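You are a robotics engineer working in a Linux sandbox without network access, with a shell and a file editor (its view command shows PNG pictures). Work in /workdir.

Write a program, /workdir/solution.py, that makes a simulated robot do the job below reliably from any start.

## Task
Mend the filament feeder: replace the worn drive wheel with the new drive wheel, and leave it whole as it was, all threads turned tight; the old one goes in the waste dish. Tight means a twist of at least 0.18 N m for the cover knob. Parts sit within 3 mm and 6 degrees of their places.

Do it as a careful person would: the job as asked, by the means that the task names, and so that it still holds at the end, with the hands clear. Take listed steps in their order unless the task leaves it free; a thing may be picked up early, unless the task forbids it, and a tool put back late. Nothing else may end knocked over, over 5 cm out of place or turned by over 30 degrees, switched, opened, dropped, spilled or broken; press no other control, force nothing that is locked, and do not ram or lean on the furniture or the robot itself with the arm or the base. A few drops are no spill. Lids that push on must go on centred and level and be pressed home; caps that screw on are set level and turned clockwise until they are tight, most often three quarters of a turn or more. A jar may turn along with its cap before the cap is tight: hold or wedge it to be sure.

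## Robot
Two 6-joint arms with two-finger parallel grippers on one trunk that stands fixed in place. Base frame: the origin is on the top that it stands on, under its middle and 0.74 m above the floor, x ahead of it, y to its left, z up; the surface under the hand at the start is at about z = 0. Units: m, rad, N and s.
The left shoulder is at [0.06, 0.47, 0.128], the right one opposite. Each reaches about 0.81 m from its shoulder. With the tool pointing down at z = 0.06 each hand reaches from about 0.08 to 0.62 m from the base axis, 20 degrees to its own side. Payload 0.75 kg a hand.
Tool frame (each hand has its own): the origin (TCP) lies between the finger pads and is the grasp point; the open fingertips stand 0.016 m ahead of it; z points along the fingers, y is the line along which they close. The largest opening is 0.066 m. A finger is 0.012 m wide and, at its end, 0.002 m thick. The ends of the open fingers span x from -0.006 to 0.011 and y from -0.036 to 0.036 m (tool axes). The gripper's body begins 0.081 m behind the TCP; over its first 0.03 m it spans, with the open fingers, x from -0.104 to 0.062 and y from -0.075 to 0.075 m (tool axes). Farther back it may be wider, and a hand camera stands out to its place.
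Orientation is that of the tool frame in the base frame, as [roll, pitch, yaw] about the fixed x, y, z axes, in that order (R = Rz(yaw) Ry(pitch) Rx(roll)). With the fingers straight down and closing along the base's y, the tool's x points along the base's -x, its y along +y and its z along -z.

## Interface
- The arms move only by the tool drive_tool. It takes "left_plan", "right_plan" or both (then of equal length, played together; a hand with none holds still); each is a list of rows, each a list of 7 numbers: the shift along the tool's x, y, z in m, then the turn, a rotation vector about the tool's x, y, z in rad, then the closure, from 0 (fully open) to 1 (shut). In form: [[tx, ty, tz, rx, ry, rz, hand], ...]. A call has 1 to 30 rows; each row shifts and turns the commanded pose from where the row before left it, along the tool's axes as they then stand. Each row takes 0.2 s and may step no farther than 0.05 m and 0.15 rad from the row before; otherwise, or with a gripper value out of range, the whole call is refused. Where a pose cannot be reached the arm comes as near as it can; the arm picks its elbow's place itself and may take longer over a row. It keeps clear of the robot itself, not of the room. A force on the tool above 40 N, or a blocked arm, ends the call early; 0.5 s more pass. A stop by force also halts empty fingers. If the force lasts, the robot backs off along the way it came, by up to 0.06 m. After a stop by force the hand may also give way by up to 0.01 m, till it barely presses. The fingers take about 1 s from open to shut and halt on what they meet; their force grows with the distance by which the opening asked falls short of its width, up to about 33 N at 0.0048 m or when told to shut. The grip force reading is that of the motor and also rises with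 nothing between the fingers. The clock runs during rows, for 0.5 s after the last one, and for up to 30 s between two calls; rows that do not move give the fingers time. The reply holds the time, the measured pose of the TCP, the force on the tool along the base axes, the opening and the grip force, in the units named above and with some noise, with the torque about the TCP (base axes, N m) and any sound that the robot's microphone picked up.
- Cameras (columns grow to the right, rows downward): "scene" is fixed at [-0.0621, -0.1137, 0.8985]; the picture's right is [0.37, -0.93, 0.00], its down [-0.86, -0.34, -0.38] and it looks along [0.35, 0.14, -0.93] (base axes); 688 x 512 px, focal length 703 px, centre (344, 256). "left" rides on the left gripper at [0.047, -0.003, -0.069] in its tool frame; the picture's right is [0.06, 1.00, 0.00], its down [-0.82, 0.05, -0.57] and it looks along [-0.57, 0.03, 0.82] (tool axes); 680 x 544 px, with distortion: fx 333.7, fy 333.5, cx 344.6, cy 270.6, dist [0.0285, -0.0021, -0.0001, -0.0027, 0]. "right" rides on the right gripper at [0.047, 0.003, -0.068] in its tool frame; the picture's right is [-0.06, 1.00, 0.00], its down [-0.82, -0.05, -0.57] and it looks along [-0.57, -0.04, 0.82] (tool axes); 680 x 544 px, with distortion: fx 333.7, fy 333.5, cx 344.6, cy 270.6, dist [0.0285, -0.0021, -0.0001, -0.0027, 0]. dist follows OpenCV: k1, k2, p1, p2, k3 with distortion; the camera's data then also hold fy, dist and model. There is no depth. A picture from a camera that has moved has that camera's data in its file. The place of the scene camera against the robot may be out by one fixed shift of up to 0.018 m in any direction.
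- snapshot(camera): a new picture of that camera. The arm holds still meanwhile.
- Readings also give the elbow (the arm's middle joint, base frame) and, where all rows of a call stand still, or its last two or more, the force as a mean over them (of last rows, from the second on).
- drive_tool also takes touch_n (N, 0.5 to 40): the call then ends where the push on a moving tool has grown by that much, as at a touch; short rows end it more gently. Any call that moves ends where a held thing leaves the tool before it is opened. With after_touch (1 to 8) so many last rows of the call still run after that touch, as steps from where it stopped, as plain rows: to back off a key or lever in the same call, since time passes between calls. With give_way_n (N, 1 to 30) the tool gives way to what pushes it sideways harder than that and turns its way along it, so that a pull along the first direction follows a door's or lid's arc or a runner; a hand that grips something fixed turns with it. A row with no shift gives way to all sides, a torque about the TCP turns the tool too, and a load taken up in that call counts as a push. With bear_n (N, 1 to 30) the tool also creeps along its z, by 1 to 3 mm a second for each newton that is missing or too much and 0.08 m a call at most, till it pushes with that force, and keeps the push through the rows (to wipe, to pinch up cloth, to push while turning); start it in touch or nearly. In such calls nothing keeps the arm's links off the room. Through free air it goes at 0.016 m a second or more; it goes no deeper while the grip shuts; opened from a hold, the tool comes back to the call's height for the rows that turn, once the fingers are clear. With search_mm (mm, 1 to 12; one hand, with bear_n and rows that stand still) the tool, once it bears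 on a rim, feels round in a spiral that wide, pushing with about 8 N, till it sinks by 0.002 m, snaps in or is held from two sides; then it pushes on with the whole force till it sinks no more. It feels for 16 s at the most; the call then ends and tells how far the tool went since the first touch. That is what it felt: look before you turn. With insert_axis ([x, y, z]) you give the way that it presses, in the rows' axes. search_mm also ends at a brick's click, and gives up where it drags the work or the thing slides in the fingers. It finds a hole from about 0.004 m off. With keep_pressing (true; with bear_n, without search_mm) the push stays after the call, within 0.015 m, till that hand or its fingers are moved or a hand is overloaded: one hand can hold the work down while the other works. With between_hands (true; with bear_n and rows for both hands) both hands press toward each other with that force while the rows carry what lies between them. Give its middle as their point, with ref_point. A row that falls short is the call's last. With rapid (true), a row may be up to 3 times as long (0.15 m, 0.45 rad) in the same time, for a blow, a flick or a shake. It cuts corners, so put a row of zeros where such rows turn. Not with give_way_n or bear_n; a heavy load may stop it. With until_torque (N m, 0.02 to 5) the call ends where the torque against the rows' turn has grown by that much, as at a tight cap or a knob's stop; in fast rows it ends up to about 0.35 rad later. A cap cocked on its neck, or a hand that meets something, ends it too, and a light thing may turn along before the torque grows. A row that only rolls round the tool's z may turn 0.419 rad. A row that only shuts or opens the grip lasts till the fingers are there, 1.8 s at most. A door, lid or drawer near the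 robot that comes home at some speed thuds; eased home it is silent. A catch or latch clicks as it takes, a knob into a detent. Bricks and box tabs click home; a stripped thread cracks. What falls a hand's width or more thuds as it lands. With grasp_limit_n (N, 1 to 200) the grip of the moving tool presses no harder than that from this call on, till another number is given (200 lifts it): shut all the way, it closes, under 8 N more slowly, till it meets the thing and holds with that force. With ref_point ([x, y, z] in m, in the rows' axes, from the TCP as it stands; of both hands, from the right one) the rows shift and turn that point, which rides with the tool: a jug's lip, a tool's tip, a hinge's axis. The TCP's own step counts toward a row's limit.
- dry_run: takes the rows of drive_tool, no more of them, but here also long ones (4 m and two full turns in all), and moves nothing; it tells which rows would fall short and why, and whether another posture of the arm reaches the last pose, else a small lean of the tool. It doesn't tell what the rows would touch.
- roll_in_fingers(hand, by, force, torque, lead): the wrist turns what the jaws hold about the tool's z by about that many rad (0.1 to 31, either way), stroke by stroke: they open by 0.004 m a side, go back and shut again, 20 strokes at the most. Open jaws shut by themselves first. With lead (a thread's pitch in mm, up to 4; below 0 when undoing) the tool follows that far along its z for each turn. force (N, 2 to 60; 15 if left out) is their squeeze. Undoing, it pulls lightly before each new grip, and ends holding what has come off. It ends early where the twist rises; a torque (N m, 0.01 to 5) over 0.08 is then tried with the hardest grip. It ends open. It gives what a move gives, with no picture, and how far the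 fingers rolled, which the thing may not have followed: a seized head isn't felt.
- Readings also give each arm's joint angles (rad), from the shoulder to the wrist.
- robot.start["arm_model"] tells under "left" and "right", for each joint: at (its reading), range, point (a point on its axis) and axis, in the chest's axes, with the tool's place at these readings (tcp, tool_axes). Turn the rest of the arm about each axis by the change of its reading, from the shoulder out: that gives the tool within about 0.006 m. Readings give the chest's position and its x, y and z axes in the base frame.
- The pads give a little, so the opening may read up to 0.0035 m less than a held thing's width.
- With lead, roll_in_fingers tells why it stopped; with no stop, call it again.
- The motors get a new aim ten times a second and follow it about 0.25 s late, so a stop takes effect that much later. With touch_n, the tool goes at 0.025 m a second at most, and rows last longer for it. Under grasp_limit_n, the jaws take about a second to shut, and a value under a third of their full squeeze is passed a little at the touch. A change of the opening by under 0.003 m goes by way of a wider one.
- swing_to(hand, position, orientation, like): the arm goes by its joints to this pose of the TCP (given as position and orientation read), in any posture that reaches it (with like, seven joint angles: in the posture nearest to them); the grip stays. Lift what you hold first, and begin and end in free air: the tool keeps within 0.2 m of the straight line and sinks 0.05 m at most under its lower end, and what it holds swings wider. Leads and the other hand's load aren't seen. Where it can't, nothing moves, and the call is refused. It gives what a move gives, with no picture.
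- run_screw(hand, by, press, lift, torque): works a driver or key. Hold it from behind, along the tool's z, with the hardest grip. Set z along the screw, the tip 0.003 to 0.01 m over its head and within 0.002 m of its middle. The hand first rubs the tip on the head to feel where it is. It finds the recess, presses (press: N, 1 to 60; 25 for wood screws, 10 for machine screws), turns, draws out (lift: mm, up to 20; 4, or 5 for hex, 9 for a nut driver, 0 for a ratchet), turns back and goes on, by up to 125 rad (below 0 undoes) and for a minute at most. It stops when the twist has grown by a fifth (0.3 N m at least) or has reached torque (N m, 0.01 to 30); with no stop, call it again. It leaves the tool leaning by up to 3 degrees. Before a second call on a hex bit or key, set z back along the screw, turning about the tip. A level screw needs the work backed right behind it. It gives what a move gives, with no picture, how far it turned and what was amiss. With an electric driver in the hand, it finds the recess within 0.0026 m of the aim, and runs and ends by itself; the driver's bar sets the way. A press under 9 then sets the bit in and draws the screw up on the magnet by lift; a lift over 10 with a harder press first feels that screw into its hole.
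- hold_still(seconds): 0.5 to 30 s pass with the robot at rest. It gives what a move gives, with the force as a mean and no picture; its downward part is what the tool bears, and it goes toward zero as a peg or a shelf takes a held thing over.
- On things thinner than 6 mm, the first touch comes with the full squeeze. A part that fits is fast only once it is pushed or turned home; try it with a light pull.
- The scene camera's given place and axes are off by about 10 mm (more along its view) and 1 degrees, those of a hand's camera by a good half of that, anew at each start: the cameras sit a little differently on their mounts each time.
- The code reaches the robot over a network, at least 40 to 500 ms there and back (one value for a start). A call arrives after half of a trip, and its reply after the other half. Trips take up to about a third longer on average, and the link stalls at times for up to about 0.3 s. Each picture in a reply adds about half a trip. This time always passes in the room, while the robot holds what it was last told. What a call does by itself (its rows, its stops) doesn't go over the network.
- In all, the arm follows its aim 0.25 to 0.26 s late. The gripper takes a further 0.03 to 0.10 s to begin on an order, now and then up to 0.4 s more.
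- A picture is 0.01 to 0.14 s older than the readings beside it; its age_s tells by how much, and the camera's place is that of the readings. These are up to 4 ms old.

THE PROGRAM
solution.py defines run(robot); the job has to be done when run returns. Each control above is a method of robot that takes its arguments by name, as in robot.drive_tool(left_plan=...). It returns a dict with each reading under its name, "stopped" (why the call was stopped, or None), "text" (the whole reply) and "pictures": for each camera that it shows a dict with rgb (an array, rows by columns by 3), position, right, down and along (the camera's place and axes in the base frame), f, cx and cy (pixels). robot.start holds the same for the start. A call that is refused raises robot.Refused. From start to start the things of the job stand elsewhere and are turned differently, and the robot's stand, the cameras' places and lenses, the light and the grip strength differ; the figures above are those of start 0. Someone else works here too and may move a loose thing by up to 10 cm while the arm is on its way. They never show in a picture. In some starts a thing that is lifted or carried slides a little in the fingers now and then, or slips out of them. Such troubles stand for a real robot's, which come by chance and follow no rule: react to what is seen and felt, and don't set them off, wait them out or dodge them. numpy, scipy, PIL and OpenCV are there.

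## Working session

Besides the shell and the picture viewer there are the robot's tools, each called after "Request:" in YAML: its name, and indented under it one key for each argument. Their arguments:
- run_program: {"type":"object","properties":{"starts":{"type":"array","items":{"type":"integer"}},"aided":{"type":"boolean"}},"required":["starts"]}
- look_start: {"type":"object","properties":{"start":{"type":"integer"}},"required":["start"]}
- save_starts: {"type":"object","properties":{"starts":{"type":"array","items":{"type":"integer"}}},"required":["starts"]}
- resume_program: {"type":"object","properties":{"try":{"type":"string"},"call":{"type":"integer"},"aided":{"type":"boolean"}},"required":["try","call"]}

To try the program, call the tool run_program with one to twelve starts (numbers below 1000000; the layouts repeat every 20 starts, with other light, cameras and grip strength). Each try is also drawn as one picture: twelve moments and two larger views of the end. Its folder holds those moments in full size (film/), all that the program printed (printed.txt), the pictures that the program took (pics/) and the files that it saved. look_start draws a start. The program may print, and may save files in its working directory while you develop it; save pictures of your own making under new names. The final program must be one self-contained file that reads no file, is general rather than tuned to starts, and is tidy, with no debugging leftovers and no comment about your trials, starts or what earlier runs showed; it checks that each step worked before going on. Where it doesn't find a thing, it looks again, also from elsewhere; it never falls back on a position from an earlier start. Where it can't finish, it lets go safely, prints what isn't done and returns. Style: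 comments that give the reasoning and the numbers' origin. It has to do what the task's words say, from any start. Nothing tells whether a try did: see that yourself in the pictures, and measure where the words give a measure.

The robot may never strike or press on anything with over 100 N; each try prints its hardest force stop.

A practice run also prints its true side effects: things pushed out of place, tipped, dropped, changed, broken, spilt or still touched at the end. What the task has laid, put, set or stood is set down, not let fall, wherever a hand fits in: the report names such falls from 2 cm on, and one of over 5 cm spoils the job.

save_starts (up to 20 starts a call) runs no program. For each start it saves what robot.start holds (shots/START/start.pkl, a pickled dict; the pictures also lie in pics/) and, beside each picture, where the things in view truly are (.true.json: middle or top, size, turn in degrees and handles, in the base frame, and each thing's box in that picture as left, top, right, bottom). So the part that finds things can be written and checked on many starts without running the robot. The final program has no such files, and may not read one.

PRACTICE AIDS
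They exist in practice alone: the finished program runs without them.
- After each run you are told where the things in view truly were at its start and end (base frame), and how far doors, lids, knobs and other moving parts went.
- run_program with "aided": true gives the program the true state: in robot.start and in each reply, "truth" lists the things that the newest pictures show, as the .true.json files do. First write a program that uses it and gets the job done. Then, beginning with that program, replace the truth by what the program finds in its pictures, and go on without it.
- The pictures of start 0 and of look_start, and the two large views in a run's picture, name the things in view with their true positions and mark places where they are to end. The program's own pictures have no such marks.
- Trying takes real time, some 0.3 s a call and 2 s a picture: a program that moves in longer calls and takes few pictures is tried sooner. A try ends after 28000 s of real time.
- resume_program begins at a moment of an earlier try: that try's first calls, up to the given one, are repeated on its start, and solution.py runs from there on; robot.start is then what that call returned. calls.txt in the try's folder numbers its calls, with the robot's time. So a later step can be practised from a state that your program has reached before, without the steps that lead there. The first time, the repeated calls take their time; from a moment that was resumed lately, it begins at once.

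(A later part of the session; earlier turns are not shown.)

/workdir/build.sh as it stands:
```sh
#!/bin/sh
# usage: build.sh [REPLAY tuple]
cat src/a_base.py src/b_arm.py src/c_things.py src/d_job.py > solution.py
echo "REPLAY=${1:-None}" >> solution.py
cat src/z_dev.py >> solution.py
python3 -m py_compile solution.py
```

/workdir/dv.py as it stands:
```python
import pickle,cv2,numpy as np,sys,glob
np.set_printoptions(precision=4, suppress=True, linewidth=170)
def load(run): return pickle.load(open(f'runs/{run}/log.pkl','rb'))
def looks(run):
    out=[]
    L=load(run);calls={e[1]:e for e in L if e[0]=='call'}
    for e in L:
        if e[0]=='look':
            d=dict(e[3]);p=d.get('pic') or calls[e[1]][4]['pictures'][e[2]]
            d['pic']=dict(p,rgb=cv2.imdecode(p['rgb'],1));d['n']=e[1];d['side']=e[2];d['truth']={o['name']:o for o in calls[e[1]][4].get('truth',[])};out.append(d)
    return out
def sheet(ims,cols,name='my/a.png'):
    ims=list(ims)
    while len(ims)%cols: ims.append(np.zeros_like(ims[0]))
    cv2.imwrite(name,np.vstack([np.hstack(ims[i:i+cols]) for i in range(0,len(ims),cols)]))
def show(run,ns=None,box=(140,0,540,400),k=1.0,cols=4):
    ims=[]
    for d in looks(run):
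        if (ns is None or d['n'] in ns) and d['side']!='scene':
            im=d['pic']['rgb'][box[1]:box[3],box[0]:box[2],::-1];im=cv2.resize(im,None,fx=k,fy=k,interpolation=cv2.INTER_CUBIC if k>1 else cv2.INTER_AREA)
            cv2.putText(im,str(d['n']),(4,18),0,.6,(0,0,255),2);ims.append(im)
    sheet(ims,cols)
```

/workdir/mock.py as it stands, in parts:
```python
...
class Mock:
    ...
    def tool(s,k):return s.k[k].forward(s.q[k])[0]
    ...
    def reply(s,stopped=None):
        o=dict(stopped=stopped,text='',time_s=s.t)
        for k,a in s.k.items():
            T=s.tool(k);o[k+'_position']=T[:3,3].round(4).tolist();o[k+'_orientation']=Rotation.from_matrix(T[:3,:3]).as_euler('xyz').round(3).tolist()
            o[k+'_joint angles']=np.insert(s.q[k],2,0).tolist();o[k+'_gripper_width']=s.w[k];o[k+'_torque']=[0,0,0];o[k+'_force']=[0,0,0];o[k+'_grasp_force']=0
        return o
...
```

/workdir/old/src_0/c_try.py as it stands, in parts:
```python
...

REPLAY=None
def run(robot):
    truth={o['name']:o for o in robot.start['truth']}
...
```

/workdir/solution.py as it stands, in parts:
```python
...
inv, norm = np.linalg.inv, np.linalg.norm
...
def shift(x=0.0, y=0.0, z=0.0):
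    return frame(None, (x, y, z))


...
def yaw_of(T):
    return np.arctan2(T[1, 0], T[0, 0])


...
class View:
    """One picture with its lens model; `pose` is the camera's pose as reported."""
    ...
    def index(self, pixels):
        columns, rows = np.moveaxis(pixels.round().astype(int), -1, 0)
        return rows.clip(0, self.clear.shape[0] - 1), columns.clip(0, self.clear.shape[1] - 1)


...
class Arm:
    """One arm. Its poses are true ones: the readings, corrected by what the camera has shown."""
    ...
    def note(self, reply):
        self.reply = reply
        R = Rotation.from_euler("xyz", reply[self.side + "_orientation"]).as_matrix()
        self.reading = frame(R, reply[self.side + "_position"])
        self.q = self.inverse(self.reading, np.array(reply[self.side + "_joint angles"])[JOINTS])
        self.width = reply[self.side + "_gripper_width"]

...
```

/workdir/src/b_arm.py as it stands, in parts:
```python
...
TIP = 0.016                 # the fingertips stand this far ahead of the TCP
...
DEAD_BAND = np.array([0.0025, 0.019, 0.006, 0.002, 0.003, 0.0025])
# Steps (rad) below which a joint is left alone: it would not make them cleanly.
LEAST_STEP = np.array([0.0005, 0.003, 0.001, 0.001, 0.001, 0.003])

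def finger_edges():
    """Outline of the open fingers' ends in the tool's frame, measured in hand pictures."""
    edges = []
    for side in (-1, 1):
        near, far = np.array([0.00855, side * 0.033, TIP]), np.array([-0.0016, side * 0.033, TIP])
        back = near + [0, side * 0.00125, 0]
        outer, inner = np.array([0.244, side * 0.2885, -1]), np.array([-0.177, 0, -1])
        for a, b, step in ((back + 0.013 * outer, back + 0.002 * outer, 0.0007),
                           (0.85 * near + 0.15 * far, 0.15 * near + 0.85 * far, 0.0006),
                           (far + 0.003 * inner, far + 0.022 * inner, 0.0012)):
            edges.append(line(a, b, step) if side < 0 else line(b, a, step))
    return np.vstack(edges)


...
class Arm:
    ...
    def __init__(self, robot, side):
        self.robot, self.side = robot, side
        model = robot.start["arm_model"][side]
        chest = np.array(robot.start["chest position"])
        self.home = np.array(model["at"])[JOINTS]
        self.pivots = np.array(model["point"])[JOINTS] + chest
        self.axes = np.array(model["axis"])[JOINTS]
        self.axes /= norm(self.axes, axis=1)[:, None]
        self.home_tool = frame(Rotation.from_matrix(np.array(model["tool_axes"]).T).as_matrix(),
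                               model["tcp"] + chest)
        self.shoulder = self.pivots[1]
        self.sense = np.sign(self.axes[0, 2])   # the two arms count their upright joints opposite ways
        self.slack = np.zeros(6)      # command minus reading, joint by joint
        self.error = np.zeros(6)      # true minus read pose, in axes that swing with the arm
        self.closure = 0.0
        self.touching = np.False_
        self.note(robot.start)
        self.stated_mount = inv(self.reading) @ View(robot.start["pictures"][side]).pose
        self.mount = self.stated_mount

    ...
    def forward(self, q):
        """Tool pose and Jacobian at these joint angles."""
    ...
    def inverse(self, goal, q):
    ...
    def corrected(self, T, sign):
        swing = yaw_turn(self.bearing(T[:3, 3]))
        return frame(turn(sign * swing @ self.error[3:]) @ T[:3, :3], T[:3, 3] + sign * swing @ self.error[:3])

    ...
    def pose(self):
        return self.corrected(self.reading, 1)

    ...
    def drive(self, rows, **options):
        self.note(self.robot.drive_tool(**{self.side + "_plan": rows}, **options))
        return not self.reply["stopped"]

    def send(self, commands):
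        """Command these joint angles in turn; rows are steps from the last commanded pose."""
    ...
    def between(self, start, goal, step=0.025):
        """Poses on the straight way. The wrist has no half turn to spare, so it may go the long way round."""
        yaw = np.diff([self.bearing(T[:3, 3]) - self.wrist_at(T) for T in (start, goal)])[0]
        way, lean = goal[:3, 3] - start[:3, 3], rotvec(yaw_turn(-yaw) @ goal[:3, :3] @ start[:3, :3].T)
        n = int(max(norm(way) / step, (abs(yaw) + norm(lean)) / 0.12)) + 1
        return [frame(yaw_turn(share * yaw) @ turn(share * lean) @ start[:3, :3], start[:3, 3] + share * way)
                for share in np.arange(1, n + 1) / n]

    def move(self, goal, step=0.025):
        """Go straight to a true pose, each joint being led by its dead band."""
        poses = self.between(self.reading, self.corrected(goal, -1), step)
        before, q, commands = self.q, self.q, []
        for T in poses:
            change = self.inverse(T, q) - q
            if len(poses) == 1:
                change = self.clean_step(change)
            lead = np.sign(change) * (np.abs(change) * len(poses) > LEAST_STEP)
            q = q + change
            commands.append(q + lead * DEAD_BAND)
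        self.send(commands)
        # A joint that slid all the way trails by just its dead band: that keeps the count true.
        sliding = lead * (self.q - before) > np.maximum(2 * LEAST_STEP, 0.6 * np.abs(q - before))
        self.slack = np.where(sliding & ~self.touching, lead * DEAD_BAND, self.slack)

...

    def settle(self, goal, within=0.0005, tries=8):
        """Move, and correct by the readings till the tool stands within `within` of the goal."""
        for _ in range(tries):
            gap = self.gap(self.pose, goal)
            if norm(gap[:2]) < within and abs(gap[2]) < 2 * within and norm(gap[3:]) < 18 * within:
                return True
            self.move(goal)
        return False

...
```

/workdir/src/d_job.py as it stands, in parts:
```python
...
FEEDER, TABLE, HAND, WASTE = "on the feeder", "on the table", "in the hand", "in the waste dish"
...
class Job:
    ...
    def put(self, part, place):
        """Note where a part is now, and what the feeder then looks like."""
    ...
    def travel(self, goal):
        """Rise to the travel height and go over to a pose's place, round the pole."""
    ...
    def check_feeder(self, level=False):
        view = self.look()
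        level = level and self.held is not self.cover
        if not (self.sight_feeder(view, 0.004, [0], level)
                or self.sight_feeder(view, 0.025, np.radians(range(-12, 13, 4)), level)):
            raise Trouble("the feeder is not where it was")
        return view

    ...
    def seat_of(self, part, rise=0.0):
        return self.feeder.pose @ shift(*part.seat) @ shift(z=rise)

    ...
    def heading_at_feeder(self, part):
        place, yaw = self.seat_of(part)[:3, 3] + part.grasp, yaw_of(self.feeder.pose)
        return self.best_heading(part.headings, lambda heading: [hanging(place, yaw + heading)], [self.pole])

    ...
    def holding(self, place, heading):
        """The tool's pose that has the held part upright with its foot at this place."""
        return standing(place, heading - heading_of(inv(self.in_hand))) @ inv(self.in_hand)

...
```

```bash
cd /workdir && head -190 runs/014_start5/printed.txt | cut -c1-70 | pr -2 -t -w 140 -l 200
```

```text
joint 3								      7.0 [ -1.0 -20.3	 3.7   3.6   0.6  -7.4] 1.319
1.0 [-0.1 -0.4	0.3 -0.0  0.1 -0.1] -0.01			      6.0 [ -0.3 -21.4	 4.8   2.6  -1.1  -6.6] 1.321
2.0 [-4.9 -0.5	0.4  8.0  0.0 -6.0] -0.003			      5.0 [ -0.3 -21.1	 3.7   2.6  -0.3  -6.6] 1.321
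3.0 [-5.1 -0.9	0.4  8.0  0.5 -6.2] -0.003			      4.0 [ -0.4 -20.7	 2.8   2.6   0.3  -6.7] 1.319
4.0 [-5.1 -1.0 -0.4  8.0  1.4 -6.2] -0.003			      3.0 [ -0.8 -20.7	 1.4   2.6   1.6  -7.1] 1.319
5.0 [-5.7 -2.3	0.2  7.9 -0.2 -5.7] -0.003			      2.0 [ -3.0 -21.3	 1.3   4.3   1.3  -5.6] 1.318
6.0 [-5.9 -2.3 -0.4  7.9  0.4 -5.9] -0.003			      1.0 [ -4.1 -21.2	 1.1   4.3   1.4  -6.6] 1.318
7.0 [-5.9 -2.7 -0.1  7.9  0.5 -5.9] -0.003			      0.0 [ -5.1 -20.6	 0.9   4.3   1.1  -6.6] 1.316
8.0 [-6.0 -3.1	0.2  7.9  0.6 -6.0] -0.003			      -1.0 [ -6.3 -20.1	 -0.5	4.3   2.0  -4.9] 1.314
9.0 [-6.4 -4.2	1.7  8.8 -0.3 -6.6] -0.003			      -2.0 [ -7.2 -20.5	  0.0	4.3   1.8  -5.8] 1.314
10.0 [-6.4 -4.3	 1.5  8.8  0.0 -6.6] -0.002			      -3.0 [ -8.5 -20.5	  0.8	4.3   1.1  -6.1] 1.312
9.0 [-6.5 -4.7	1.6  8.8  0.4 -6.6] -0.002			      -4.0 [ -8.5 -20.6	  0.5	4.3   1.4  -6.1] 1.312
8.0 [-6.1 -6.1	3.1  7.8 -1.5 -5.1] -0.002			      -5.0 [ -9.4 -20.6	  0.2	4.3   1.7  -6.9] 1.311
7.0 [-5.5 -5.4	1.2  7.8 -0.3 -4.5] -0.002			      -6.0 [-10.3 -20.9	  1.0	4.3   1.2  -7.9] 1.311
6.0 [-5.7 -5.1 -0.3  7.8  0.9 -4.7] -0.002			      -7.0 [-12.5 -21.4	  1.4	6.1   0.3  -7.3] 1.309
5.0 [-5.7 -5.2 -0.8  7.8  1.5 -4.7] -0.002			      -8.0 [-12.7 -21.3	  1.0	6.1   0.7  -7.5] 1.309
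4.0 [ -7.8  -7.3   1.6	 9.5   0.2 -10.1] -0.002		      -9.0 [-13.4 -21.4	  1.1	6.1   0.6  -8.1] 1.307
3.0 [-7.6 -8.0	2.2  9.0 -0.5 -9.8] -0.002			      -10.0 [-13.5 -21.2   0.5	 5.2   1.6  -6.1] 1.307
2.0 [-7.6 -8.1	1.7  9.0  0.1 -9.8] -0.002			      -9.0 [-13.7 -21.4	  1.2	5.2   1.1  -6.4] 1.307
1.0 [ -8.1  -6.8  -0.8	 9.0   1.3 -10.2] -0.002		      -8.0 [-13.8 -21.8	  1.8	5.2   0.9  -6.4] 1.307
-0.0 [ -8.9  -7.0  -1.6	  9.0	2.2 -11.1] -0.002		      -7.0 [-14.0 -21.7	  1.6	5.2   0.9  -6.6] 1.306
-1.0 [-8.7 -9.9	 2.1  3.6  2.1 -9.2] -0.007			      -6.0 [-14.5 -20.7	  0.4	6.2   2.9  -5.2] 1.306
-2.0 [ -8.7 -10.0   1.6	  3.6	2.7  -9.2] -0.007		      -5.0 [-14.2 -20.8	  0.5	6.2   2.9  -5.0] 1.307
-3.0 [-8.8 -9.4 -0.6  4.6  6.1 -9.4] -0.007			      -4.0 [-12.1 -21.3	  0.9	4.3   1.7  -2.6] 1.309
-4.0 [-8.7 -9.2 -1.9  4.6  7.2 -9.4] -0.007			      -3.0 [-11.5 -21.0	  0.5	3.5   2.3  -4.0] 1.309
-5.0 [-8.4 -9.9 -1.9  3.6  6.1 -8.9] -0.007			      -2.0 [-11.1 -22.0	  1.8	2.5   0.3  -3.4] 1.309
-6.0 [-8.4 -9.6 -3.0  3.6  7.0 -8.9] -0.007			      -1.0 [-10.2 -22.4	  2.1	3.8   0.8  -0.7] 1.311
-7.0 [-8.6 -9.6 -3.7  3.6  7.6 -9.1] -0.007			      0.0 [-10.4 -22.1	 1.3   6.1   1.2  -6.2] 1.311
-8.0 [ -8.5 -10.0  -2.7	 -2.6	0.2  -9.1] -0.014		      joint 2
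-9.0 [ -8.6 -10.4  -2.1	 -2.6  -0.0  -9.2] -0.014		      2.0 [-10.1 -21.8	 0.8   5.2   1.9  -7.7] 1.258
-10.0 [ -8.6 -10.4  -2.1  -2.6	-0.0  -9.2] -0.014		      4.0 [-10.0 -22.7	 3.9   5.2  -0.4  -7.7] 1.262
-9.0 [ -8.6 -10.8  -2.0	 -2.6	0.4  -9.3] -0.014		      6.0 [ -8.6 -21.1	 2.7   3.8   6.9  -6.1] 1.262
-8.0 [ -8.6 -10.9  -2.3	 -2.6	0.7  -9.3] -0.014		      8.0 [ -7.9 -22.2	 4.1   2.8   4.9  -5.3] 1.262
-7.0 [ -8.6 -10.9  -2.6	 -2.6	1.0  -9.3] -0.014		      10.0 [ -7.9 -22.2	  4.1	2.8   4.9  -5.3] 1.262
-6.0 [ -8.7 -11.3  -2.2	 -2.6	1.1  -9.3] -0.014		      12.0 [ -8.0 -21.1	  6.8	3.8   2.9  -5.5] 1.267
-5.0 [ -7.9 -13.3   0.2	 -3.6  -1.2  -8.4] -0.014		      14.0 [ -8.1 -21.4	  7.9	3.8   2.0  -5.5] 1.267
-4.0 [ -6.9 -13.4   0.4	 -3.6  -1.3  -7.3] -0.014		      16.0 [ -8.1 -21.8	 10.2	2.9   0.6  -5.4] 1.269
-3.0 [ -6.7 -14.2   0.0	 -1.9	7.0  -7.5] -0.012		      18.0 [ -8.2 -22.4	 11.6	2.9  -0.1  -5.5] 1.269
-2.0 [ -6.4 -13.7  -1.8	 -1.8	8.3  -7.2] -0.012		      20.0 [ -7.5 -21.8	 12.6	0.8   0.6  -4.6] 1.271
-1.0 [ -6.3 -13.4  -2.9	 -1.8	9.1  -7.2] -0.012		      18.0 [ -7.6 -22.4	 14.6	0.8  -0.8  -4.7] 1.272
-0.0 [ -7.0 -13.4  -2.6	 -0.1	7.9  -8.0] -0.012		      16.0 [ -7.6 -21.9	 13.8	0.9   1.7  -4.7] 1.272
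joint 4								      14.0 [ -8.1 -21.5	 12.3	2.9   6.4  -5.5] 1.271
1.5 [ -6.5 -14.4  -1.6	-1.1   6.2  -7.4] 1.454			      12.0 [ -8.0 -21.3	 11.2	2.9   7.2  -5.5] 1.271
3.0 [ -6.3 -14.6  -1.7	-1.1   6.4  -7.2] 1.454			      10.0 [ -7.9 -20.7	  9.5	2.9   8.3  -5.4] 1.271
4.5 [ -6.3 -14.6  -1.7	-1.1   6.4  -7.2] 1.454			      8.0 [ -8.7 -21.6	 9.6   4.7   8.1  -6.3] 1.269
6.0 [ -6.1 -14.7  -1.6	-1.1   6.4  -7.0] 1.454			      6.0 [ -7.5 -22.1	 9.8   2.7   5.0  -4.9] 1.267
7.5 [ -5.9 -14.8  -1.7	-1.1   6.6  -6.8] 1.454			      4.0 [ -7.6 -22.2	 7.2   2.6   5.4  -5.0] 1.265
9.0 [ -5.4 -13.6  -5.0	 0.2  14.9  -6.5] 1.459			      2.0 [ -8.4 -21.5	 0.0   4.6   7.3  -6.0] 1.258
10.5 [ -5.4 -13.6  -5.2	  0.2  15.2  -6.5] 1.459		      0.0 [ -8.5 -21.1	-3.4   4.6  10.3  -6.1] 1.255
12.0 [ -5.4 -14.0  -4.7	  0.2  15.0  -6.6] 1.459		      -2.0 [ -8.5 -20.9	 -4.1	4.7   4.9  -6.1] 1.255
13.5 [ -5.9 -14.8  -3.4	  1.9  13.5  -7.3] 1.459		      -4.0 [ -8.0 -21.8	 -2.6	3.7   2.6  -5.5] 1.255
15.0 [ -5.8 -15.3  -3.1	  2.6  19.1  -6.3] 1.464		      -6.0 [ -8.1 -21.2	 -5.0	3.7   4.4  -5.6] 1.253
13.5 [ -5.8 -15.1  -4.4	  2.6  20.3  -6.3] 1.466		      -8.0 [ -8.2 -20.1	 -7.6	3.7   6.0  -5.7] 1.253
12.0 [ -5.7 -14.9  -5.5	  2.6  21.1  -6.2] 1.466		      -10.0 [ -7.2 -21.3  -8.8	 2.7   6.6  -4.6] 1.25
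10.5 [ -5.8 -13.8  -8.0	  2.6  22.4  -6.3] 1.466		      -12.0 [ -7.6 -21.0  -9.6	 3.5   4.3  -5.1] 1.25
9.0 [ -6.2 -15.0  -6.3	 3.4  19.3  -6.8] 1.464			      -14.0 [ -7.9 -21.1 -10.1	 4.4   4.5  -5.5] 1.248
7.5 [ -6.2 -15.0  -6.3	 3.4  19.3  -6.8] 1.464			      -16.0 [ -7.8 -20.7 -12.0	 3.9   5.2  -5.3] 1.246
6.0 [ -5.8 -14.7  -7.3	 2.9  19.0  -6.3] 1.463			      -18.0 [ -7.6 -21.8 -11.3	 3.7   3.3  -5.1] 1.246
4.5 [ -5.7 -16.8  -3.8	 2.7  13.3  -6.2] 1.461			      -20.0 [ -7.7 -21.3 -13.5	 3.6   2.7  -5.2] 1.246
3.0 [ -5.6 -16.3  -5.1	 2.5  11.7  -7.0] 1.457			      -18.0 [ -8.1 -22.2 -11.9	 4.6  -0.7  -5.7] 1.244
1.5 [ -5.6 -16.3  -5.1	 2.5  11.7  -7.0] 1.457			      -16.0 [ -8.1 -22.2 -12.2	 4.6  -0.4  -5.7] 1.246
0.0 [ -6.6 -16.1  -5.7	 3.6   5.8  -8.1] 1.45			      -14.0 [ -7.4 -21.7  -9.3	 4.8  -7.4  -5.0] 1.25
-1.5 [ -6.6 -16.1  -5.7	  3.6	5.8  -8.1] 1.45			      -12.0 [ -7.0 -21.7 -10.5	 2.0   3.3  -4.3] 1.248
-3.0 [ -6.8 -16.0  -5.8	  3.6	5.9  -8.3] 1.45			      -10.0 [ -7.9 -22.0 -10.3	 3.8   2.5  -5.4] 1.248
-4.5 [ -6.8 -16.1  -6.1	  3.6	6.2  -8.3] 1.45			      -8.0 [ -7.9 -22.0 -10.3	3.8   2.5  -5.4] 1.248
-6.0 [ -6.6 -15.9  -6.4	  3.7	0.5  -7.1] 1.445		      -6.0 [ -7.8 -21.6 -10.6	3.8   2.4  -5.3] 1.248
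-7.5 [ -7.5 -15.9  -6.4	  3.7	0.5  -7.9] 1.445		      -4.0 [ -7.8 -22.0	 -8.3	6.2   0.3  -5.6] 1.248
-9.0 [ -7.5 -16.2  -5.6	  3.7  -0.0  -8.0] 1.445		      -2.0 [ -7.9 -22.3	 -7.7	6.2   0.0  -5.7] 1.248
-10.5 [ -7.5 -16.2  -5.6   3.7	-0.0  -8.0] 1.445		      0.0 [ -7.0 -22.7	-6.8   4.2   0.6  -4.6] 1.25
-12.0 [ -7.5 -15.9  -6.4   3.7	 0.5  -7.9] 1.443		      joint 5
-13.5 [ -8.1 -17.7  -3.1   4.8	-7.3  -8.7] 1.44		      1.0 [ -7.2 -22.3	-7.5   5.2   2.6  -4.8] 0.517
-15.0 [ -8.2 -18.0  -2.2   4.8	-7.8  -8.8] 1.438		      2.0 [ -6.7 -21.2	-8.9   4.0   4.7  -4.2] 0.517
-13.5 [ -8.3 -18.4  -1.4   4.8	-8.4  -8.8] 1.438		      3.0 [ -6.5 -21.6	-7.9   4.0   4.2  -4.1] 0.517
-12.0 [ -8.5 -18.1  -1.9   5.3	-7.3  -9.1] 1.438		      4.0 [ -6.8 -21.6	-6.9   4.5   4.1  -4.4] 0.517
-10.5 [ -8.5 -18.0  -1.6   5.3	-7.6  -9.1] 1.438		      5.0 [ -6.7 -22.0	-6.2   4.5   3.8  -4.3] 0.517
-9.0 [ -8.3 -18.1  -1.4	  5.3  -7.7  -8.9] 1.438		      6.0 [ -6.7 -22.0	-6.2   4.5   3.8  -4.3] 0.517
-7.5 [ -8.2 -18.5   1.9	  5.3 -10.6  -8.8] 1.436		      7.0 [ -7.0 -22.3	-5.5   4.5   3.3  -4.5] 0.517
-6.0 [ -7.8 -17.9   0.6	  5.4  -7.7  -9.4] 1.438		      8.0 [ -6.8 -21.9	-6.1   7.2   4.3  -0.7] 0.52
-4.5 [ -8.3 -18.3   0.8	  6.2  -8.0  -8.1] 1.438		      9.0 [ -7.9 -21.5	-6.3   7.7   5.1  -1.9] 0.52
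-3.0 [ -8.2 -18.1   0.1	  2.8  -3.4  -9.5] 1.442		      10.0 [ -8.0 -21.9	 -5.8	7.7   4.8  -2.0] 0.52
-1.5 [ -8.2 -17.7  -0.7	  2.8  -2.8  -9.5] 1.442		      9.0 [ -7.4 -21.1	-6.7   7.0   7.7  -0.3] 0.52
0.0 [ -8.1 -18.8   1.7	 2.8  -4.2  -9.4] 1.442			      8.0 [ -7.5 -21.5	-6.2   7.0   7.5  -0.4] 0.52
joint 0								      7.0 [ -8.2 -22.0	-4.6   5.1   5.2  -2.8] 0.52
1.0 [ -8.1 -18.8   2.0	 4.2  -4.1  -9.6] 1.312			      6.0 [ -8.0 -22.4	-3.6   5.1   4.7  -2.7] 0.52
2.0 [ -8.1 -18.8   1.7	 4.2  -3.8  -9.6] 1.312			      5.0 [ -7.7 -22.8	-2.6   4.1   2.3  -2.2] 0.52
3.0 [ -7.9 -19.3   2.2	 4.2  -3.8  -9.4] 1.312			      4.0 [ -7.9 -21.6	-4.0   5.1   4.2  -2.6] 0.52
4.0 [ -8.0 -19.6   3.0	 4.2  -4.3  -9.5] 1.312			      3.0 [ -7.8 -22.0	-3.0   5.1   3.6  -2.4] 0.52
5.0 [ -7.8 -19.7   3.4	 4.2  -4.6  -9.3] 1.312			      2.0 [ -7.8 -22.0	-3.0   5.1   3.6  -2.4] 0.52
6.0 [ -7.6 -20.1   4.1	 4.2  -4.9  -9.1] 1.314			      1.0 [ -7.7 -21.6	-3.3   5.1   3.5  -2.4] 0.52
7.0 [ -5.3 -20.4   4.9	 4.2  -5.4  -6.8] 1.316			      0.0 [ -7.7 -21.6	-3.3   5.1   3.5  -2.4] 0.52
8.0 [ -2.6 -21.0   5.2	 4.2  -5.1  -4.0] 1.318			      -1.0 [ -7.7 -21.6	 -3.3	5.1   3.5  -2.4] 0.52
9.0 [ -2.4 -21.1   5.3	 4.2  -5.1  -3.8] 1.318			      -2.0 [ -7.7 -21.2	 -4.1	5.1   4.0  -2.3] 0.52
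10.0 [ -2.3 -20.6   4.2	  6.1  -3.3  -7.1] 1.318		      -3.0 [ -7.7 -20.4	 -5.1	6.5   4.5 -10.6] 0.511
9.0 [ -2.1 -20.9   4.8	 5.2  -3.0  -8.7] 1.318			      -4.0 [ -6.6 -22.4	 -2.0	4.5  -0.1  -9.2] 0.511
8.0 [ -1.0 -21.4   5.2	 2.6  -1.5  -7.3] 1.319			      -5.0 [ -6.9 -22.0	 -2.2	5.0   0.6  -9.5] 0.511
```

```bash
cd /workdir && cat > src/z_dev.py <<'EOF'


import pickle as _pk, os as _os, time as _time, copy as _copy
_run=run
def _pack(out):
    o=dict(out)
    if o.get('pictures'): o['pictures']={k:dict(p,rgb=cv2.imencode('.png',p['rgb'])[1]) for k,p in o['pictures'].items()}
    return o
def _unpack(out):
    o=dict(out)
    if o.get('pictures'): o['pictures']={k:dict(p,rgb=cv2.imdecode(p['rgb'],1)) for k,p in o['pictures'].items()}
    return o
_THINGS=('worn','new','cover','knob','feeder','waste','spares')
def _state(j):
    plain=lambda o,skip=():{k:_copy.deepcopy(v) for k,v in vars(o).items() if k not in skip and isinstance(v,(np.ndarray,float,int,str,bool,np.generic,type(None)))}
    return dict(arms=[plain(a) for a in j.arms],things={n:{k:v for k,v in plain(getattr(j,n)).items() if k in('pose','place','arm_error','tilted')} for n in _THINGS},
                job=plain(j,('arm','held')),arm=j.arms.index(j.arm) if j.arm else None,table=dict(plain(j.table),img=j.table.img.astype(np.uint8)))
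def _restore(j,st):
    for a,d in zip(j.arms,st['arms']): vars(a).update(d)
    for n,d in st['things'].items(): vars(getattr(j,n)).update(d)
    vars(j).update(st['job']);j.arm=None if st['arm'] is None else j.arms[st['arm']]
    j.table=View.__new__(View);vars(j.table).update(st['table']);j.table.img=j.table.img.astype(np.float32)
    p=([p for p in j.parts if p.place==HAND]+[j.new])[0];j.put(p,p.place)
class _Spy:
    def __init__(s,r):
        s.r=r;s.Refused=r.Refused;s.n=0;s.start=r.start
        if REPLAY:
            s.start=_unpack(_pk.load(open('/workdir/runs/%s/states.pkl'%REPLAY[0],'rb'))['start']);s.n=_N[0]=REPLAY[1]
        _LOG.append(('start',_pack(s.start)));_STATES['start']=_LOG[0][1]
    def __getattr__(s,k):
        def f(**kw):
            s.n+=1;_N[0]=s.n
            out=getattr(s.r,k)(**kw);_LOG.append(('call',s.n,k,kw,_pack(out)))
            for ln in out.get('text','').split('\n'):
                if ln and not ln.startswith(('left_','right_','time_s','chest','left joints','right joints')) and k!='snapshot': print('   >',ln[:300])
            return out
        return f
_LOG=[];_N=[0];_STATES={}
_look=Arm.look
def _l(self):
    v=_look(self)
    _LOG.append(('look',_N[0],self.side,dict(pose=self.pose,mount=self.mount,reading=self.reading,width=self.width)))
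    return v
Arm.look=_l
_advance=Job.advance
def _a(self,part):
    _STATES[_N[0]]=_state(self);print("STEP",part.name,part.place)
    return _advance(self,part)
Job.advance=_a
_survey=Job.survey
def _s(self):
    if not REPLAY: return _survey(self)
    _restore(self,_pk.load(open('/workdir/runs/%s/states.pkl'%REPLAY[0],'rb'))[REPLAY[1]])
    for a in self.arms:
        if a.side+'_position' in self.robot.r.start: a.note(self.robot.r.start)
    if 'TEST' in globals(): TEST(self);raise SystemExit
Job.survey=_s
_print=print
def print(*a,**k): _print('[%d]'%_N[0],*a,**k)
def run(robot):
    np.set_printoptions(precision=2, suppress=True, linewidth=160)
    try: _run(_Spy(robot))
    finally: _pk.dump(_LOG,open('log.pkl','wb'));_pk.dump(_STATES,open('states.pkl','wb'))
EOF
sed -i '/print("STEP", part.name, part.place)/d' src/d_job.py
cat > mkstates.py <<'EOF'
import sys,pickle,os
run=sys.argv[1];src=open(f'runs/{run}/solution.py').read();src=src[:src.index('REPLAY=')]+'REPLAY=None\n'+open('src/z_dev.py').read()
ns={};exec(src,ns);L=pickle.load(open(f'runs/{run}/log.pkl','rb'));C=iter([e for e in L if e[0]=='call'])
class R:
    class Refused(Exception):pass
    start=ns['_unpack'](L[0][1])
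    def __getattr__(s,k):return lambda **kw:ns['_unpack'](next(C)[4])
ns['_print']=lambda *a,**k:None
os.makedirs('/tmp/mk'+run,exist_ok=True);os.chdir('/tmp/mk'+run)
try:ns['run'](R())
except Exception as e:print(repr(e))
pickle.dump(ns['_STATES'],open(f'/workdir/runs/{run}/states.pkl','wb'));print(run,list(ns['_STATES']))
EOF
time (for r in 5 2; do OMP_NUM_THREADS=1 python3 mkstates.py 013_start$r & done; wait; for r in 0 10; do OMP_NUM_THREADS=1 python3 mkstates.py 013_start$r & done; wait)
```

```text
Trouble('the new wheel would not go on')
013_start5 ['start', 7, 111, 126, 144, 162, 181, 199, 215]
Trouble('the knob would not go on')
013_start2 ['start', 7, 97, 113, 131, 147, 165, 183, 198, 231, 247, 290, 304]
Trouble('the new wheel is not where it was')
013_start10 ['start', 7, 106, 125, 145, 161, 179, 198]
013_start0 ['start', 7, 117, 132, 150, 165, 184, 203, 219, 256, 270, 302, 316]
real	2m24.839s
user	2m55.080s
sys	0m10.418s
```

```bash
cd /workdir && cat > ed.py <<'EOF'
class Ed:
    def __init__(s,p):s.p='/workdir/src/'+p;s.s=open(s.p).read()
    def sub(s,a,b,n=1):
        assert s.s.count(a)>=1,a
        assert n!=1 or s.s.count(a)==1,('ambiguous',a)
        s.s=s.s.replace(a,b);return s
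    def cut(s,a,b,new):
        i=s.s.index(a);j=s.s.index(b,i) if b else len(s.s);s.s=s.s[:i]+new+s.s[j:];return s
    def save(s):open(s.p,'w').write(s.s)
EOF
python3 - <<'EOF'
from ed import Ed
e=Ed('b_arm.py')
e.cut('# Steps (rad) below','\n\ndef finger_edges','''# Steps (rad) below which a joint is left alone. The wrist's joints move in jerks of 0.006 rad,
# over a millimetre at the fingertips, so fine work lets the hand lean rather than use them.
LEAST_STEP = np.array([0.0005, 0.003, 0.001, 0.006, 0.006, 0.006])
LEAST_FINE_STEP = np.array([0.0005, 0.003, 0.001, 0.025, 0.025, 0.008])
''')
e.sub("        self.touching = np.False_\n        self.note","        self.note")
e.cut('    def move(self','    def settle(','''    def move(self, goal, step=0.025, least=LEAST_STEP, touching=False):
        """Go straight to a true pose, each joint being led by its dead band."""
        poses = self.between(self.reading, self.corrected(goal, -1), step)
        before, q, commands = self.q, self.q, []
        for T in poses:
            change = self.inverse(T, q) - q
            if len(poses) == 1:
                change = self.clean_step(change, least)
            lead = np.sign(change) * (np.abs(change) * len(poses) > 0.0005)
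            q = q + change
            commands.append(q + lead * DEAD_BAND)
        self.send(commands)
        # In free air a joint trails by its dead band at the most, and by just that if it slid.
        # Counting so makes the next command reach farther for a joint that fell short.
        if not touching:
            slid = lead * (self.q - before) > 0.004
            self.slack = np.where(slid, lead * DEAD_BAND, self.slack.clip(-DEAD_BAND, DEAD_BAND))

    def clean_step(self, change, least):
        """Let the other joints make up for steps too small to take, favouring the fingertips' sideways place."""
        T, J = self.forward(self.q)
        J[:3] += np.cross(J[3:].T, TIP * T[:3, 2]).T
        weighted = J / np.array([0.3, 0.3, 1, 10, 10, 10])[:, None]
        wanted, free = weighted @ change, np.ones(6, bool)
        while np.any(small := free & (np.abs(change) < least)):
            free[3 + np.flatnonzero(small[3:]) if small[3:].any() else small] = False    # the wrist's first
            change = np.zeros(6)
            if free.any():
                change[free] = np.linalg.lstsq(weighted[:, free], wanted, rcond=None)[0]
        return change

    def lower(self, depth, step=0.003):
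        """Go straight down by up to `depth`, and tell whether something stopped the tool."""
        top = self.pose
        for down in np.arange(step, depth + step, step):
            before = self.pose[2, 3]
            self.move(shift(z=-down) @ top, least=LEAST_FINE_STEP, touching=True)
            if before - self.pose[2, 3] < step / 3 and self.pose[2, 3] - top[2, 3] + down > 0.005:
                return True
        return False

    def push(self, way):
        """Shift the command alone, whatever the tool touches."""
        self.send([self.inverse(shift(*way) @ self.forward(self.q + self.slack)[0], self.q)])

    def ease(self):
        """Stop pushing: command the joints to where they are."""
        self.send([self.q])

''')
e.save()
EOF
./build.sh "('013_start5',215)"; cat >> solution.py <<'EOF'
def TEST(self):
    arm,part=self.arm,self.held;top=part.free-part.seat[2];heading=self.heading_at_feeder(part)
    rng=np.random.default_rng(1)
    def over(gap,d=(0,0)): return self.holding((self.seat_of(part,top+gap)@shift(*d))[:3,3],yaw_of(self.feeder.pose)+heading)
    def off():
        T=inv(self.seat_of(part))@arm.pose@self.in_hand
        return T[:3,3]-[0,0,top]
    def say(w):
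        T=inv(self.seat_of(part))@arm.pose@self.in_hand
        print('==',w,off()*1000,'tilt',np.degrees(T[:2,2]),'feeder',self.feeder.pose[:2,3]*1000,np.degrees(yaw_of(self.feeder.pose)).round(1),'t',arm.reply['time_s'])
    self.travel(over(.03))
    for gap in(.03,.018):arm.move(over(gap),.012);self.check_feeder(True);say(gap)
    for trial,(mag,how) in enumerate([(0,''),(.002,'push'),(.002,'search'),(0,''),(.002,'push'),(.002,'search'),(0,'')]):
        a=rng.uniform(0,6.28);d=mag*np.array([np.cos(a),np.sin(a)]);print('== TRIAL',trial,how,d*1000)
        arm.move(over(.009,d),.012);self.check_feeder();say(9)
        for k in range(8):
            arm.move(over(np.clip(off()[2]-.002,.004,.006),d),least=LEAST_FINE_STEP);self.check_feeder();say('fine')
            if norm(off()[:2]-d)<.0005:break
        print('==',arm.lower(off()[2]+.008));self.check_feeder();say('lowered')
        if off()[2]>-.003:
            if how=='search':
                arm.drive([[0.0]*6+[arm.closure]]*5,bear_n=8,search_mm=3);arm.slack=np.zeros(6);self.check_feeder();say('searched')
            else:
                for k in range(8):
                    arm.push(self.feeder.pose[:3,:3]@np.r_[-off()[:2],-.0005]);self.check_feeder();say('push')
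                    if off()[2]<-.003:break
        up=arm.pose
        arm.move(shift(z=.012-off()[2])@up,.006);self.check_feeder();say('up')
EOF
```

```text
(no output)
```

Request:
resume_program:
  try: "013_start5"
  call: 215

```text
start 5: the program crashed; ended at 316 s after 24 calls; force stops 0; side effects: none; picture: runs/015_start5/film.png
truly, at the start (base frame, m): filament feeder middle [0.173, 0.004, 0.05], turned -46.0 degrees; new drive wheel middle [0.289, 0.028, 0.008], turned -51.0 degrees; feeder cover middle [0.172, 0.003, 0.082], turned -46.0 degrees; cover knob middle [0.158, -0.01, 0.092], turned -46.0 degrees; worn drive wheel middle [0.173, 0.004, 0.068], turned -46.0 degrees; waste top [0.226, 0.223, 0.004], turned -111.0 degrees; waste dish middle [0.226, 0.223, 0.011], turned -111.0 degrees; spares dish middle [0.197, -0.247, 0.007], turned -53.0 degrees; cloth tray middle [0.388, 0.675, 0.013], turned -90.0 degrees
truly, at the end (base frame, m): filament feeder middle [0.172, 0.002, 0.05], turned -43.0 degrees; new drive wheel middle [0.172, 0.002, 0.068], turned -117.0 degrees; feeder cover middle [0.109, -0.127, 0.004], turned 132.0 degrees; cover knob middle [0.237, -0.132, 0.007], turned 52.0 degrees; worn drive wheel middle [0.233, 0.225, 0.012], turned 49.0 degrees; waste top [0.226, 0.222, 0.004], turned -111.0 degrees; waste dish middle [0.226, 0.222, 0.011], turned -111.0 degrees; cloth tray middle [0.388, 0.675, 0.013], turned -90.0 degrees; spares dish middle [0.197, -0.247, 0.007], turned -53.0 degrees; green wiping cloth middle [0.106, 0.682, 0.023], its own corners [[0.067, 0.787, 0.002], [0.071, 0.699, 0.001], [0.171, 0.603, 0.001], [0.078, 0.728, 0.024]], 18% lying open
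0.01 -0.05 -0.1 ]
[225] == fine [-0.1  -0.76  4.21] tilt [0.01 0.33] feeder [177.44  -7.76] -44.0 t 302.4
[227]   in hand new wheel 0.98 [-0.02 -0.01 -0.16  0.07 -0.49 -0.18]
[227]   feeder False 0.83 [ 0.17  0.16  0.42 -0.04 -0.08  0.06]
[227] == fine [0.83 1.47 4.43] tilt [ 0.1  -0.44] feeder [177.49  -7.55] -43.9 t 304.1
[229]   in hand new wheel 0.98 [-0.12  0.02  0.2  -0.12  0.07  0.26]
[229]   feeder False 0.83 [-0.03 -0.03  0.03  0.   -0.06 -0.09]
[229] == fine [0.25 1.78 4.3 ] tilt [ 0.46 -0.38] feeder [177.36  -7.59] -44.0 t 305.9
[231]   in hand new wheel 0.98 [-0.02  0.    0.09 -0.02  0.08  0.28]
[231]   feeder False 0.82 [ 0.21 -0.03 -0.12 -0.02 -0.1   0.03]
[231] == fine [0.33 1.55 4.13] tilt [ 0.37 -0.31] feeder [177.43  -7.59] -44.0 t 307.5
[233]   in hand new wheel 0.96 [ 0.14 -0.02 -0.21  0.1   0.06 -0.13]
[233]   feeder False 0.84 [ 0.05 -0.18 -0.33  0.01 -0.05  0.05]
[233] == fine [-0.4  -0.11  3.27] tilt [ 0.21 -0.13] feeder [177.41  -7.78] -43.9 t 309.2
[237] == False
[238]   in hand new wheel 0.92 [-0.27  0.03  0.01 -0.09 -1.04  0.11]
[238]   feeder False 0.84 [ 0.14  0.16  0.19 -0.02  0.02 -0.01]
[238] == lowered [ -0.08  -0.62 -11.92] tilt [ 0.19 -1.01] feeder [177.57  -7.59] -44.0 t 313.9
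[239]    > stopped in row 4 (right hand): the held thing left the tool; the commanded pose is now the measured one
Traceback (most recent call last):
  File "solution.py", line 1262, in run
    try: _run(_Spy(robot))
         ~~~~^^^^^^^^^^^^^
  File "solution.py", line 1199, in run
    Job(robot).mend()
    ~~~~~~~~~~~~~~~^^
  File "solution.py", line 1192, in mend
    self.survey()
    ~~~~~~~~~~~^^
  File "solution.py", line 1256, in _s
    if 'TEST' in globals(): TEST(self);raise SystemExit
                            ~~~~^^^^^^
  File "solution.py", line 1291, in TEST
    arm.move(shift(z=.012-off()[2])@up,.006);self.check_feeder();say('up')
    ~~~~~~~~^^^^^^^^^^^^^^^^^^^^^^^^^^^^^^^^
  File "solution.py", line 486, in move
    self.send(commands)
    ~~~~~~~~~^^^^^^^^^^
  File "solution.py", line 464, in send
    raise Trouble(f"the {self.side} arm stopped: {self.reply['stopped']}")
<run_path>.Trouble: the right arm stopped: stopped in row 4 (right hand): the held thing left the tool; the commanded pose is now the measured one
```

```bash
cd /workdir; grep "==\|>" runs/015_start5/printed.txt | cut -c1-260
```

```text
[219] == 0.03 [-9.91 -0.99 29.64] tilt [-0.01  0.22] feeder [177.31  -8.12] -43.8 t 296.5
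[221] == 0.018 [ 0.65  1.05 18.4 ] tilt [ 0.23 -0.23] feeder [177.32  -7.83] -44.0 t 299.1
[221] == TRIAL 0  [-0. -0.]
[223] == 9 [-1.22 -1.36 10.33] tilt [ 0.35 -0.36] feeder [177.75  -7.79] -43.9 t 300.8
[225] == fine [-0.1  -0.76  4.21] tilt [0.01 0.33] feeder [177.44  -7.76] -44.0 t 302.4
[227] == fine [0.83 1.47 4.43] tilt [ 0.1  -0.44] feeder [177.49  -7.55] -43.9 t 304.1
[229] == fine [0.25 1.78 4.3 ] tilt [ 0.46 -0.38] feeder [177.36  -7.59] -44.0 t 305.9
[231] == fine [0.33 1.55 4.13] tilt [ 0.37 -0.31] feeder [177.43  -7.59] -44.0 t 307.5
[233] == fine [-0.4  -0.11  3.27] tilt [ 0.21 -0.13] feeder [177.41  -7.78] -43.9 t 309.2
[237] == False
[238] == lowered [ -0.08  -0.62 -11.92] tilt [ 0.19 -1.01] feeder [177.57  -7.59] -44.0 t 313.9
[239]    > stopped in row 4 (right hand): the held thing left the tool; the commanded pose is now the measured one
  File "<frozen runpy>", line 203, in _run_module_as_main
  File "<frozen runpy>", line 88, in _run_code
<run_path>.Trouble: the right arm stopped: stopped in row 4 (right hand): the held thing left the tool; the commanded pose is now the measured one
```

```bash
cd /workdir && grep "in hand" runs/013_start5/printed.txt | cut -c1-120 | head -20; python3 -c "
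from dv import *
L=load('015_start5')
for e in L:
    if e[0]=='call' and e[1] in (237,239): print(e[1],e[3],e[4]['text'])
"; tail -5 runs/015_start5/calls.txt; ls runs/015_start5/film
```

```text
[107]   in hand knob 0.97 [-0.2078 -0.0482  0.3664 -0.1117 -0.114  -0.2799]
[109]   in hand knob 0.97 [-0.0206 -0.0231  0.0252  0.148  -0.0568  0.0798]
[111]   in hand knob 0.94 [-0.0327 -0.034   0.0507  0.1592 -0.0426  0.0383]
[116]   in hand knob 0.89 [-0.1738 -0.0086  0.1208 -0.0064 -0.054  -0.0167]
[140]   in hand cover 0.91 [-0.2902 -0.1502  2.7486  0.684  -0.2017  0.29  ]
[142]   in hand cover 0.90 [ 0.001   0.0254  0.0092 -0.0362  0.0039  0.0152]
[144]   in hand cover 0.94 [ 0.0005 -0.0027  0.0066 -0.1695  0.0303 -0.0238]
[151]   in hand cover 0.92 [-0.0741  0.0338 -0.0078 -0.0417  0.0329 -0.0337]
[177]   in hand worn wheel 0.79 [-0.3907 -0.088  -0.1635  0.0791  0.0483 -0.1278]
[179]   in hand worn wheel 0.88 [ 0.0902 -0.0079 -0.1202  0.0163  0.1952 -0.0542]
[181]   in hand worn wheel 0.79 [-0.2128 -0.0419  0.3124  0.4028 -0.2381  0.2331]
[185]   in hand worn wheel 0.87 [ 0.0729  0.0448  0.2195 -0.4546  0.155   0.0472]
[188]   in hand worn wheel 0.87 [ 0.2148  0.1496 -0.393  -0.6137 -0.1154  0.0841]
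[219]   in hand new wheel 0.96 [ 0.0989 -0.0852  0.1757 -0.1886 -0.2701  0.0524]
[221]   in hand new wheel 0.97 [-0.5191 -0.0289  0.6467  0.1036 -0.5579 -0.0116]
[223]   in hand new wheel 0.95 [-0.0779 -0.0249 -0.1656  0.0984 -0.7311 -0.0287]
[225]   in hand new wheel 0.98 [-0.0597  0.0496  0.2239 -0.1559  0.3258 -0.0866]
[227]   in hand new wheel 0.97 [-0.1515  0.1002  0.3254 -0.4575  0.1561  0.2427]
[229]   in hand new wheel 0.97 [-0.015   0.0076  0.012  -0.0533  0.014   0.1044]
[231]   in hand new wheel 0.98 [ 0.5039 -0.0879 -0.3816  0.4273  0.9795 -0.1075]
237 {'right_plan': [[-0.00029031239209274806, 0.0003444794963081699, -0.01495475909897083, -0.026902843868544305, -0.047289871694194636, -0.00020106344516154141, 1.0], [0.0, 0.0, 0.0, 0.0, 0.0, 0.0, 1.0]]} time_s: 313.9
left_position: [0.3052, 0.4723, 0.1571]
left_orientation: [3.138, 0.009, 2.349]
left_force: [-1.3, 0.0, 0.1]
left_torque: [0.03, -0.02, 0.02]
left_gripper_width: 0.0295
left_grasp_force: 0.1
left_joint angles: [-0.01, -0.351, 0.0, 2.169, 0.002, 1.316, -0.805]
left_elbow: [0.013, 0.4688, 0.4299]
right_position: [0.1785, -0.006, 0.0953]
right_orientation: [-3.128, -0.031, -2.34]
right_force: [3.1, 16.5, 0.5]
right_torque: [-0.23, 0.12, -0.01]
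right_gripper_width: 0.0165
right_grasp_force: 31.6
right_joint angles: [1.319, 0.49, 0.0, 1.316, 0.003, 1.37, 0.515]
right_elbow: [0.108, -0.2821, 0.3651]
right joints allow a turn about the tool's z of: [2.443, -3.491]
chest position: [0.0001, 0.0, 0.128]
chest axes: [[1.0, 0.0, 0.0], [0.0, 1.0, 0.0], [0.0, 0.0, 1.0]]
239 {'right_plan': [[-0.0011132188360021555, 0.0006038388309581588, -0.006498941218586615, -0.0016407542313918696, -0.0018310451523737908, 3.790439068850137e-07, 1.0], [0.00019657415602965245, -8.763852067456002e-05, -0.005982712473487958, 1.799100453913372e-07, -1.02296126839926e-07, 1.6119164815631636e-10, 1.0], [0.00019692963797010576, -8.784455487573228e-05, -0.0059822229164758906, 1.807098858377103e-07, -1.0276947068801352e-07, 1.6160912187929467e-10, 1.0], [0.00019728739644499227, -8.805199946879116e-05, -0.005981716203172421, 1.816540787496858e-07, -1.0332539997124313e-07, 1.621075085472784e-10, 1.0], [0.0, 0.0, 0.0, 0.0, 0.0, 0.0, 1.0]]} time_s: 315.9
left_position: [0.3052, 0.4723, 0.1571]
left_orientation: [3.138, 0.007, 2.349]
left_force: [-1.0, -0.4, -0.3]
left_torque: [0.0, 0.0, 0.03]
left_gripper_width: 0.0295
left_grasp_force: 0.1
left_joint angles: [-0.01, -0.351, 0.0, 2.169, 0.002, 1.316, -0.805]
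left_elbow: [0.013, 0.4688, 0.4299]
right_position: [0.1759, -0.0061, 0.1076]
right_orientation: [-3.133, -0.028, -2.336]
right_force: [1.5, 6.4, 2.8]
right_torque: [-0.19, -0.03, 0.0]
right_gripper_width: 0.0
right_grasp_force: 22.8
right_joint angles: [1.323, 0.475, 0.0, 1.299, 0.007, 1.396, 0.515]
right_elbow: [0.107, -0.2859, 0.3681]
right joints allow a turn about the tool's z of: [2.443, -3.491]
chest position: [0.0001, 0.0, 0.128]
chest axes: [[1.0, 0.0, 0.0], [0.0, 1.0, 0.0], [0.0, 0.0, 1.0]]
stopped in row 4 (right hand): the held thing left the tool; the commanded pose is now the measured one
235 311.9 s drive_tool
236 312.9 s drive_tool
237 313.9 s drive_tool
238 313.9 s snapshot
239 315.9 s drive_tool
00_0s.png
01_22s.png
02_46s.png
03_62s.png
04_87s.png
05_103s.png
06_131s.png
07_154s.png
08_192s.png
09_227s.png
10_283s.png
11_316s.png
```

View /workdir/runs/015_start5/film.png

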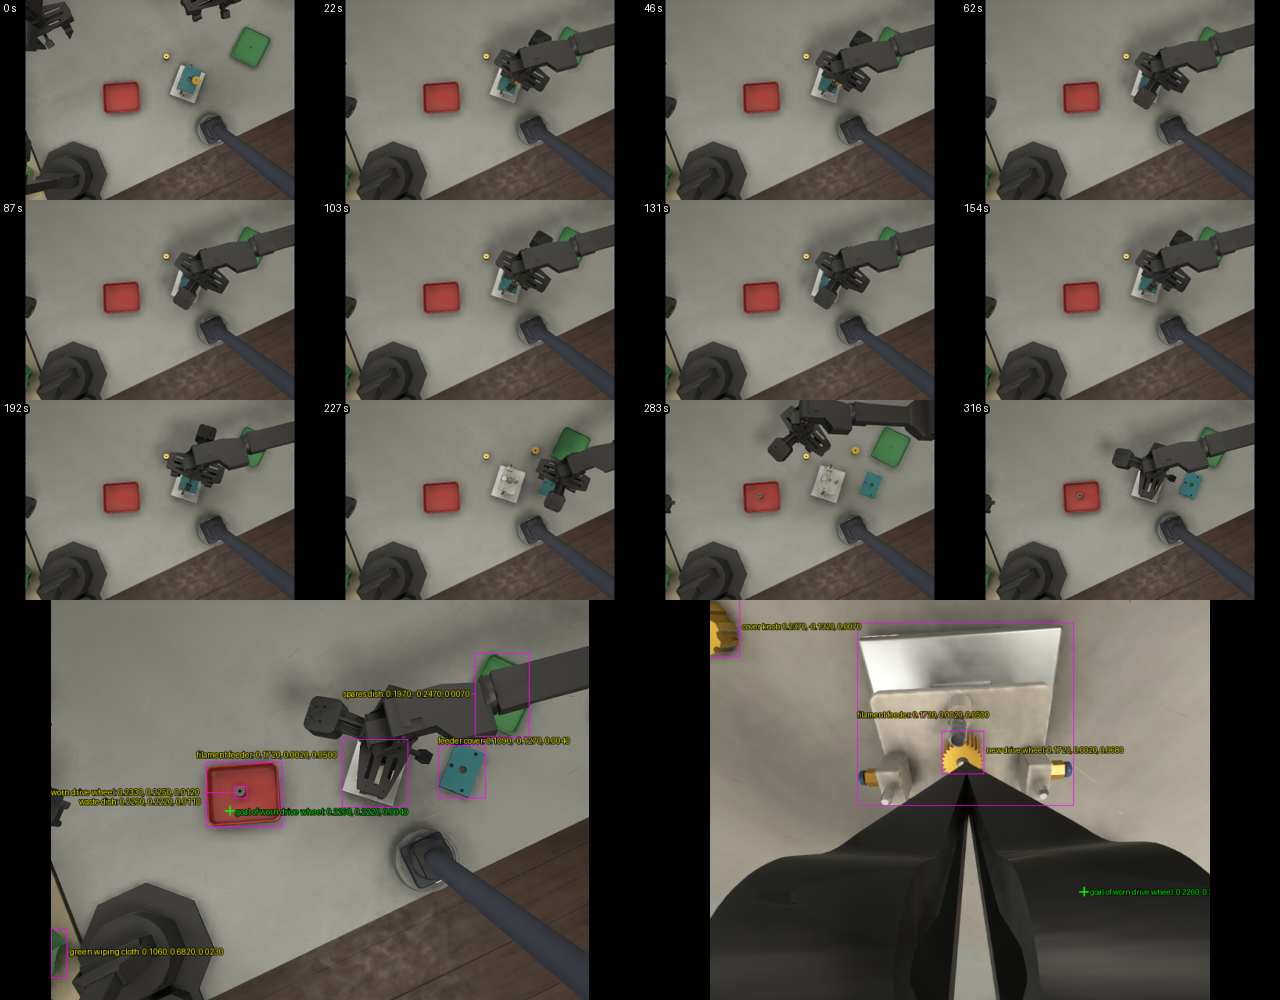

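```bash
cd /workdir && sed -n '/^def TEST/,$p' solution.py > test_ins.py && python3 - <<'EOF'
from ed import Ed
e=Ed('b_arm.py')
e.cut('    def lower(self','    def push(','''    def lower(self, depth, step=0.003):
        """Go straight down by up to `depth`, and tell whether something stopped the tool."""
        top, down, sunk = self.pose, 0.0, 0.0
        while sunk < depth:
            down, before = max(down, sunk) + step, sunk
            self.move(shift(z=-down) @ top, least=LEAST_FINE_STEP, touching=True)
            sunk = top[2, 3] - self.pose[2, 3]
            if sunk - before < step / 3 and down - sunk > 0.005:
                return True
        return False

''')
e.save()
EOF
sed -i 's/arm.lower(off()\[2\]+.008)/arm.lower(off()[2]+.004)/' test_ins.py; ./build.sh "('013_start0',219)"; cat test_ins.py >> solution.py
```

```text
(no output)
```

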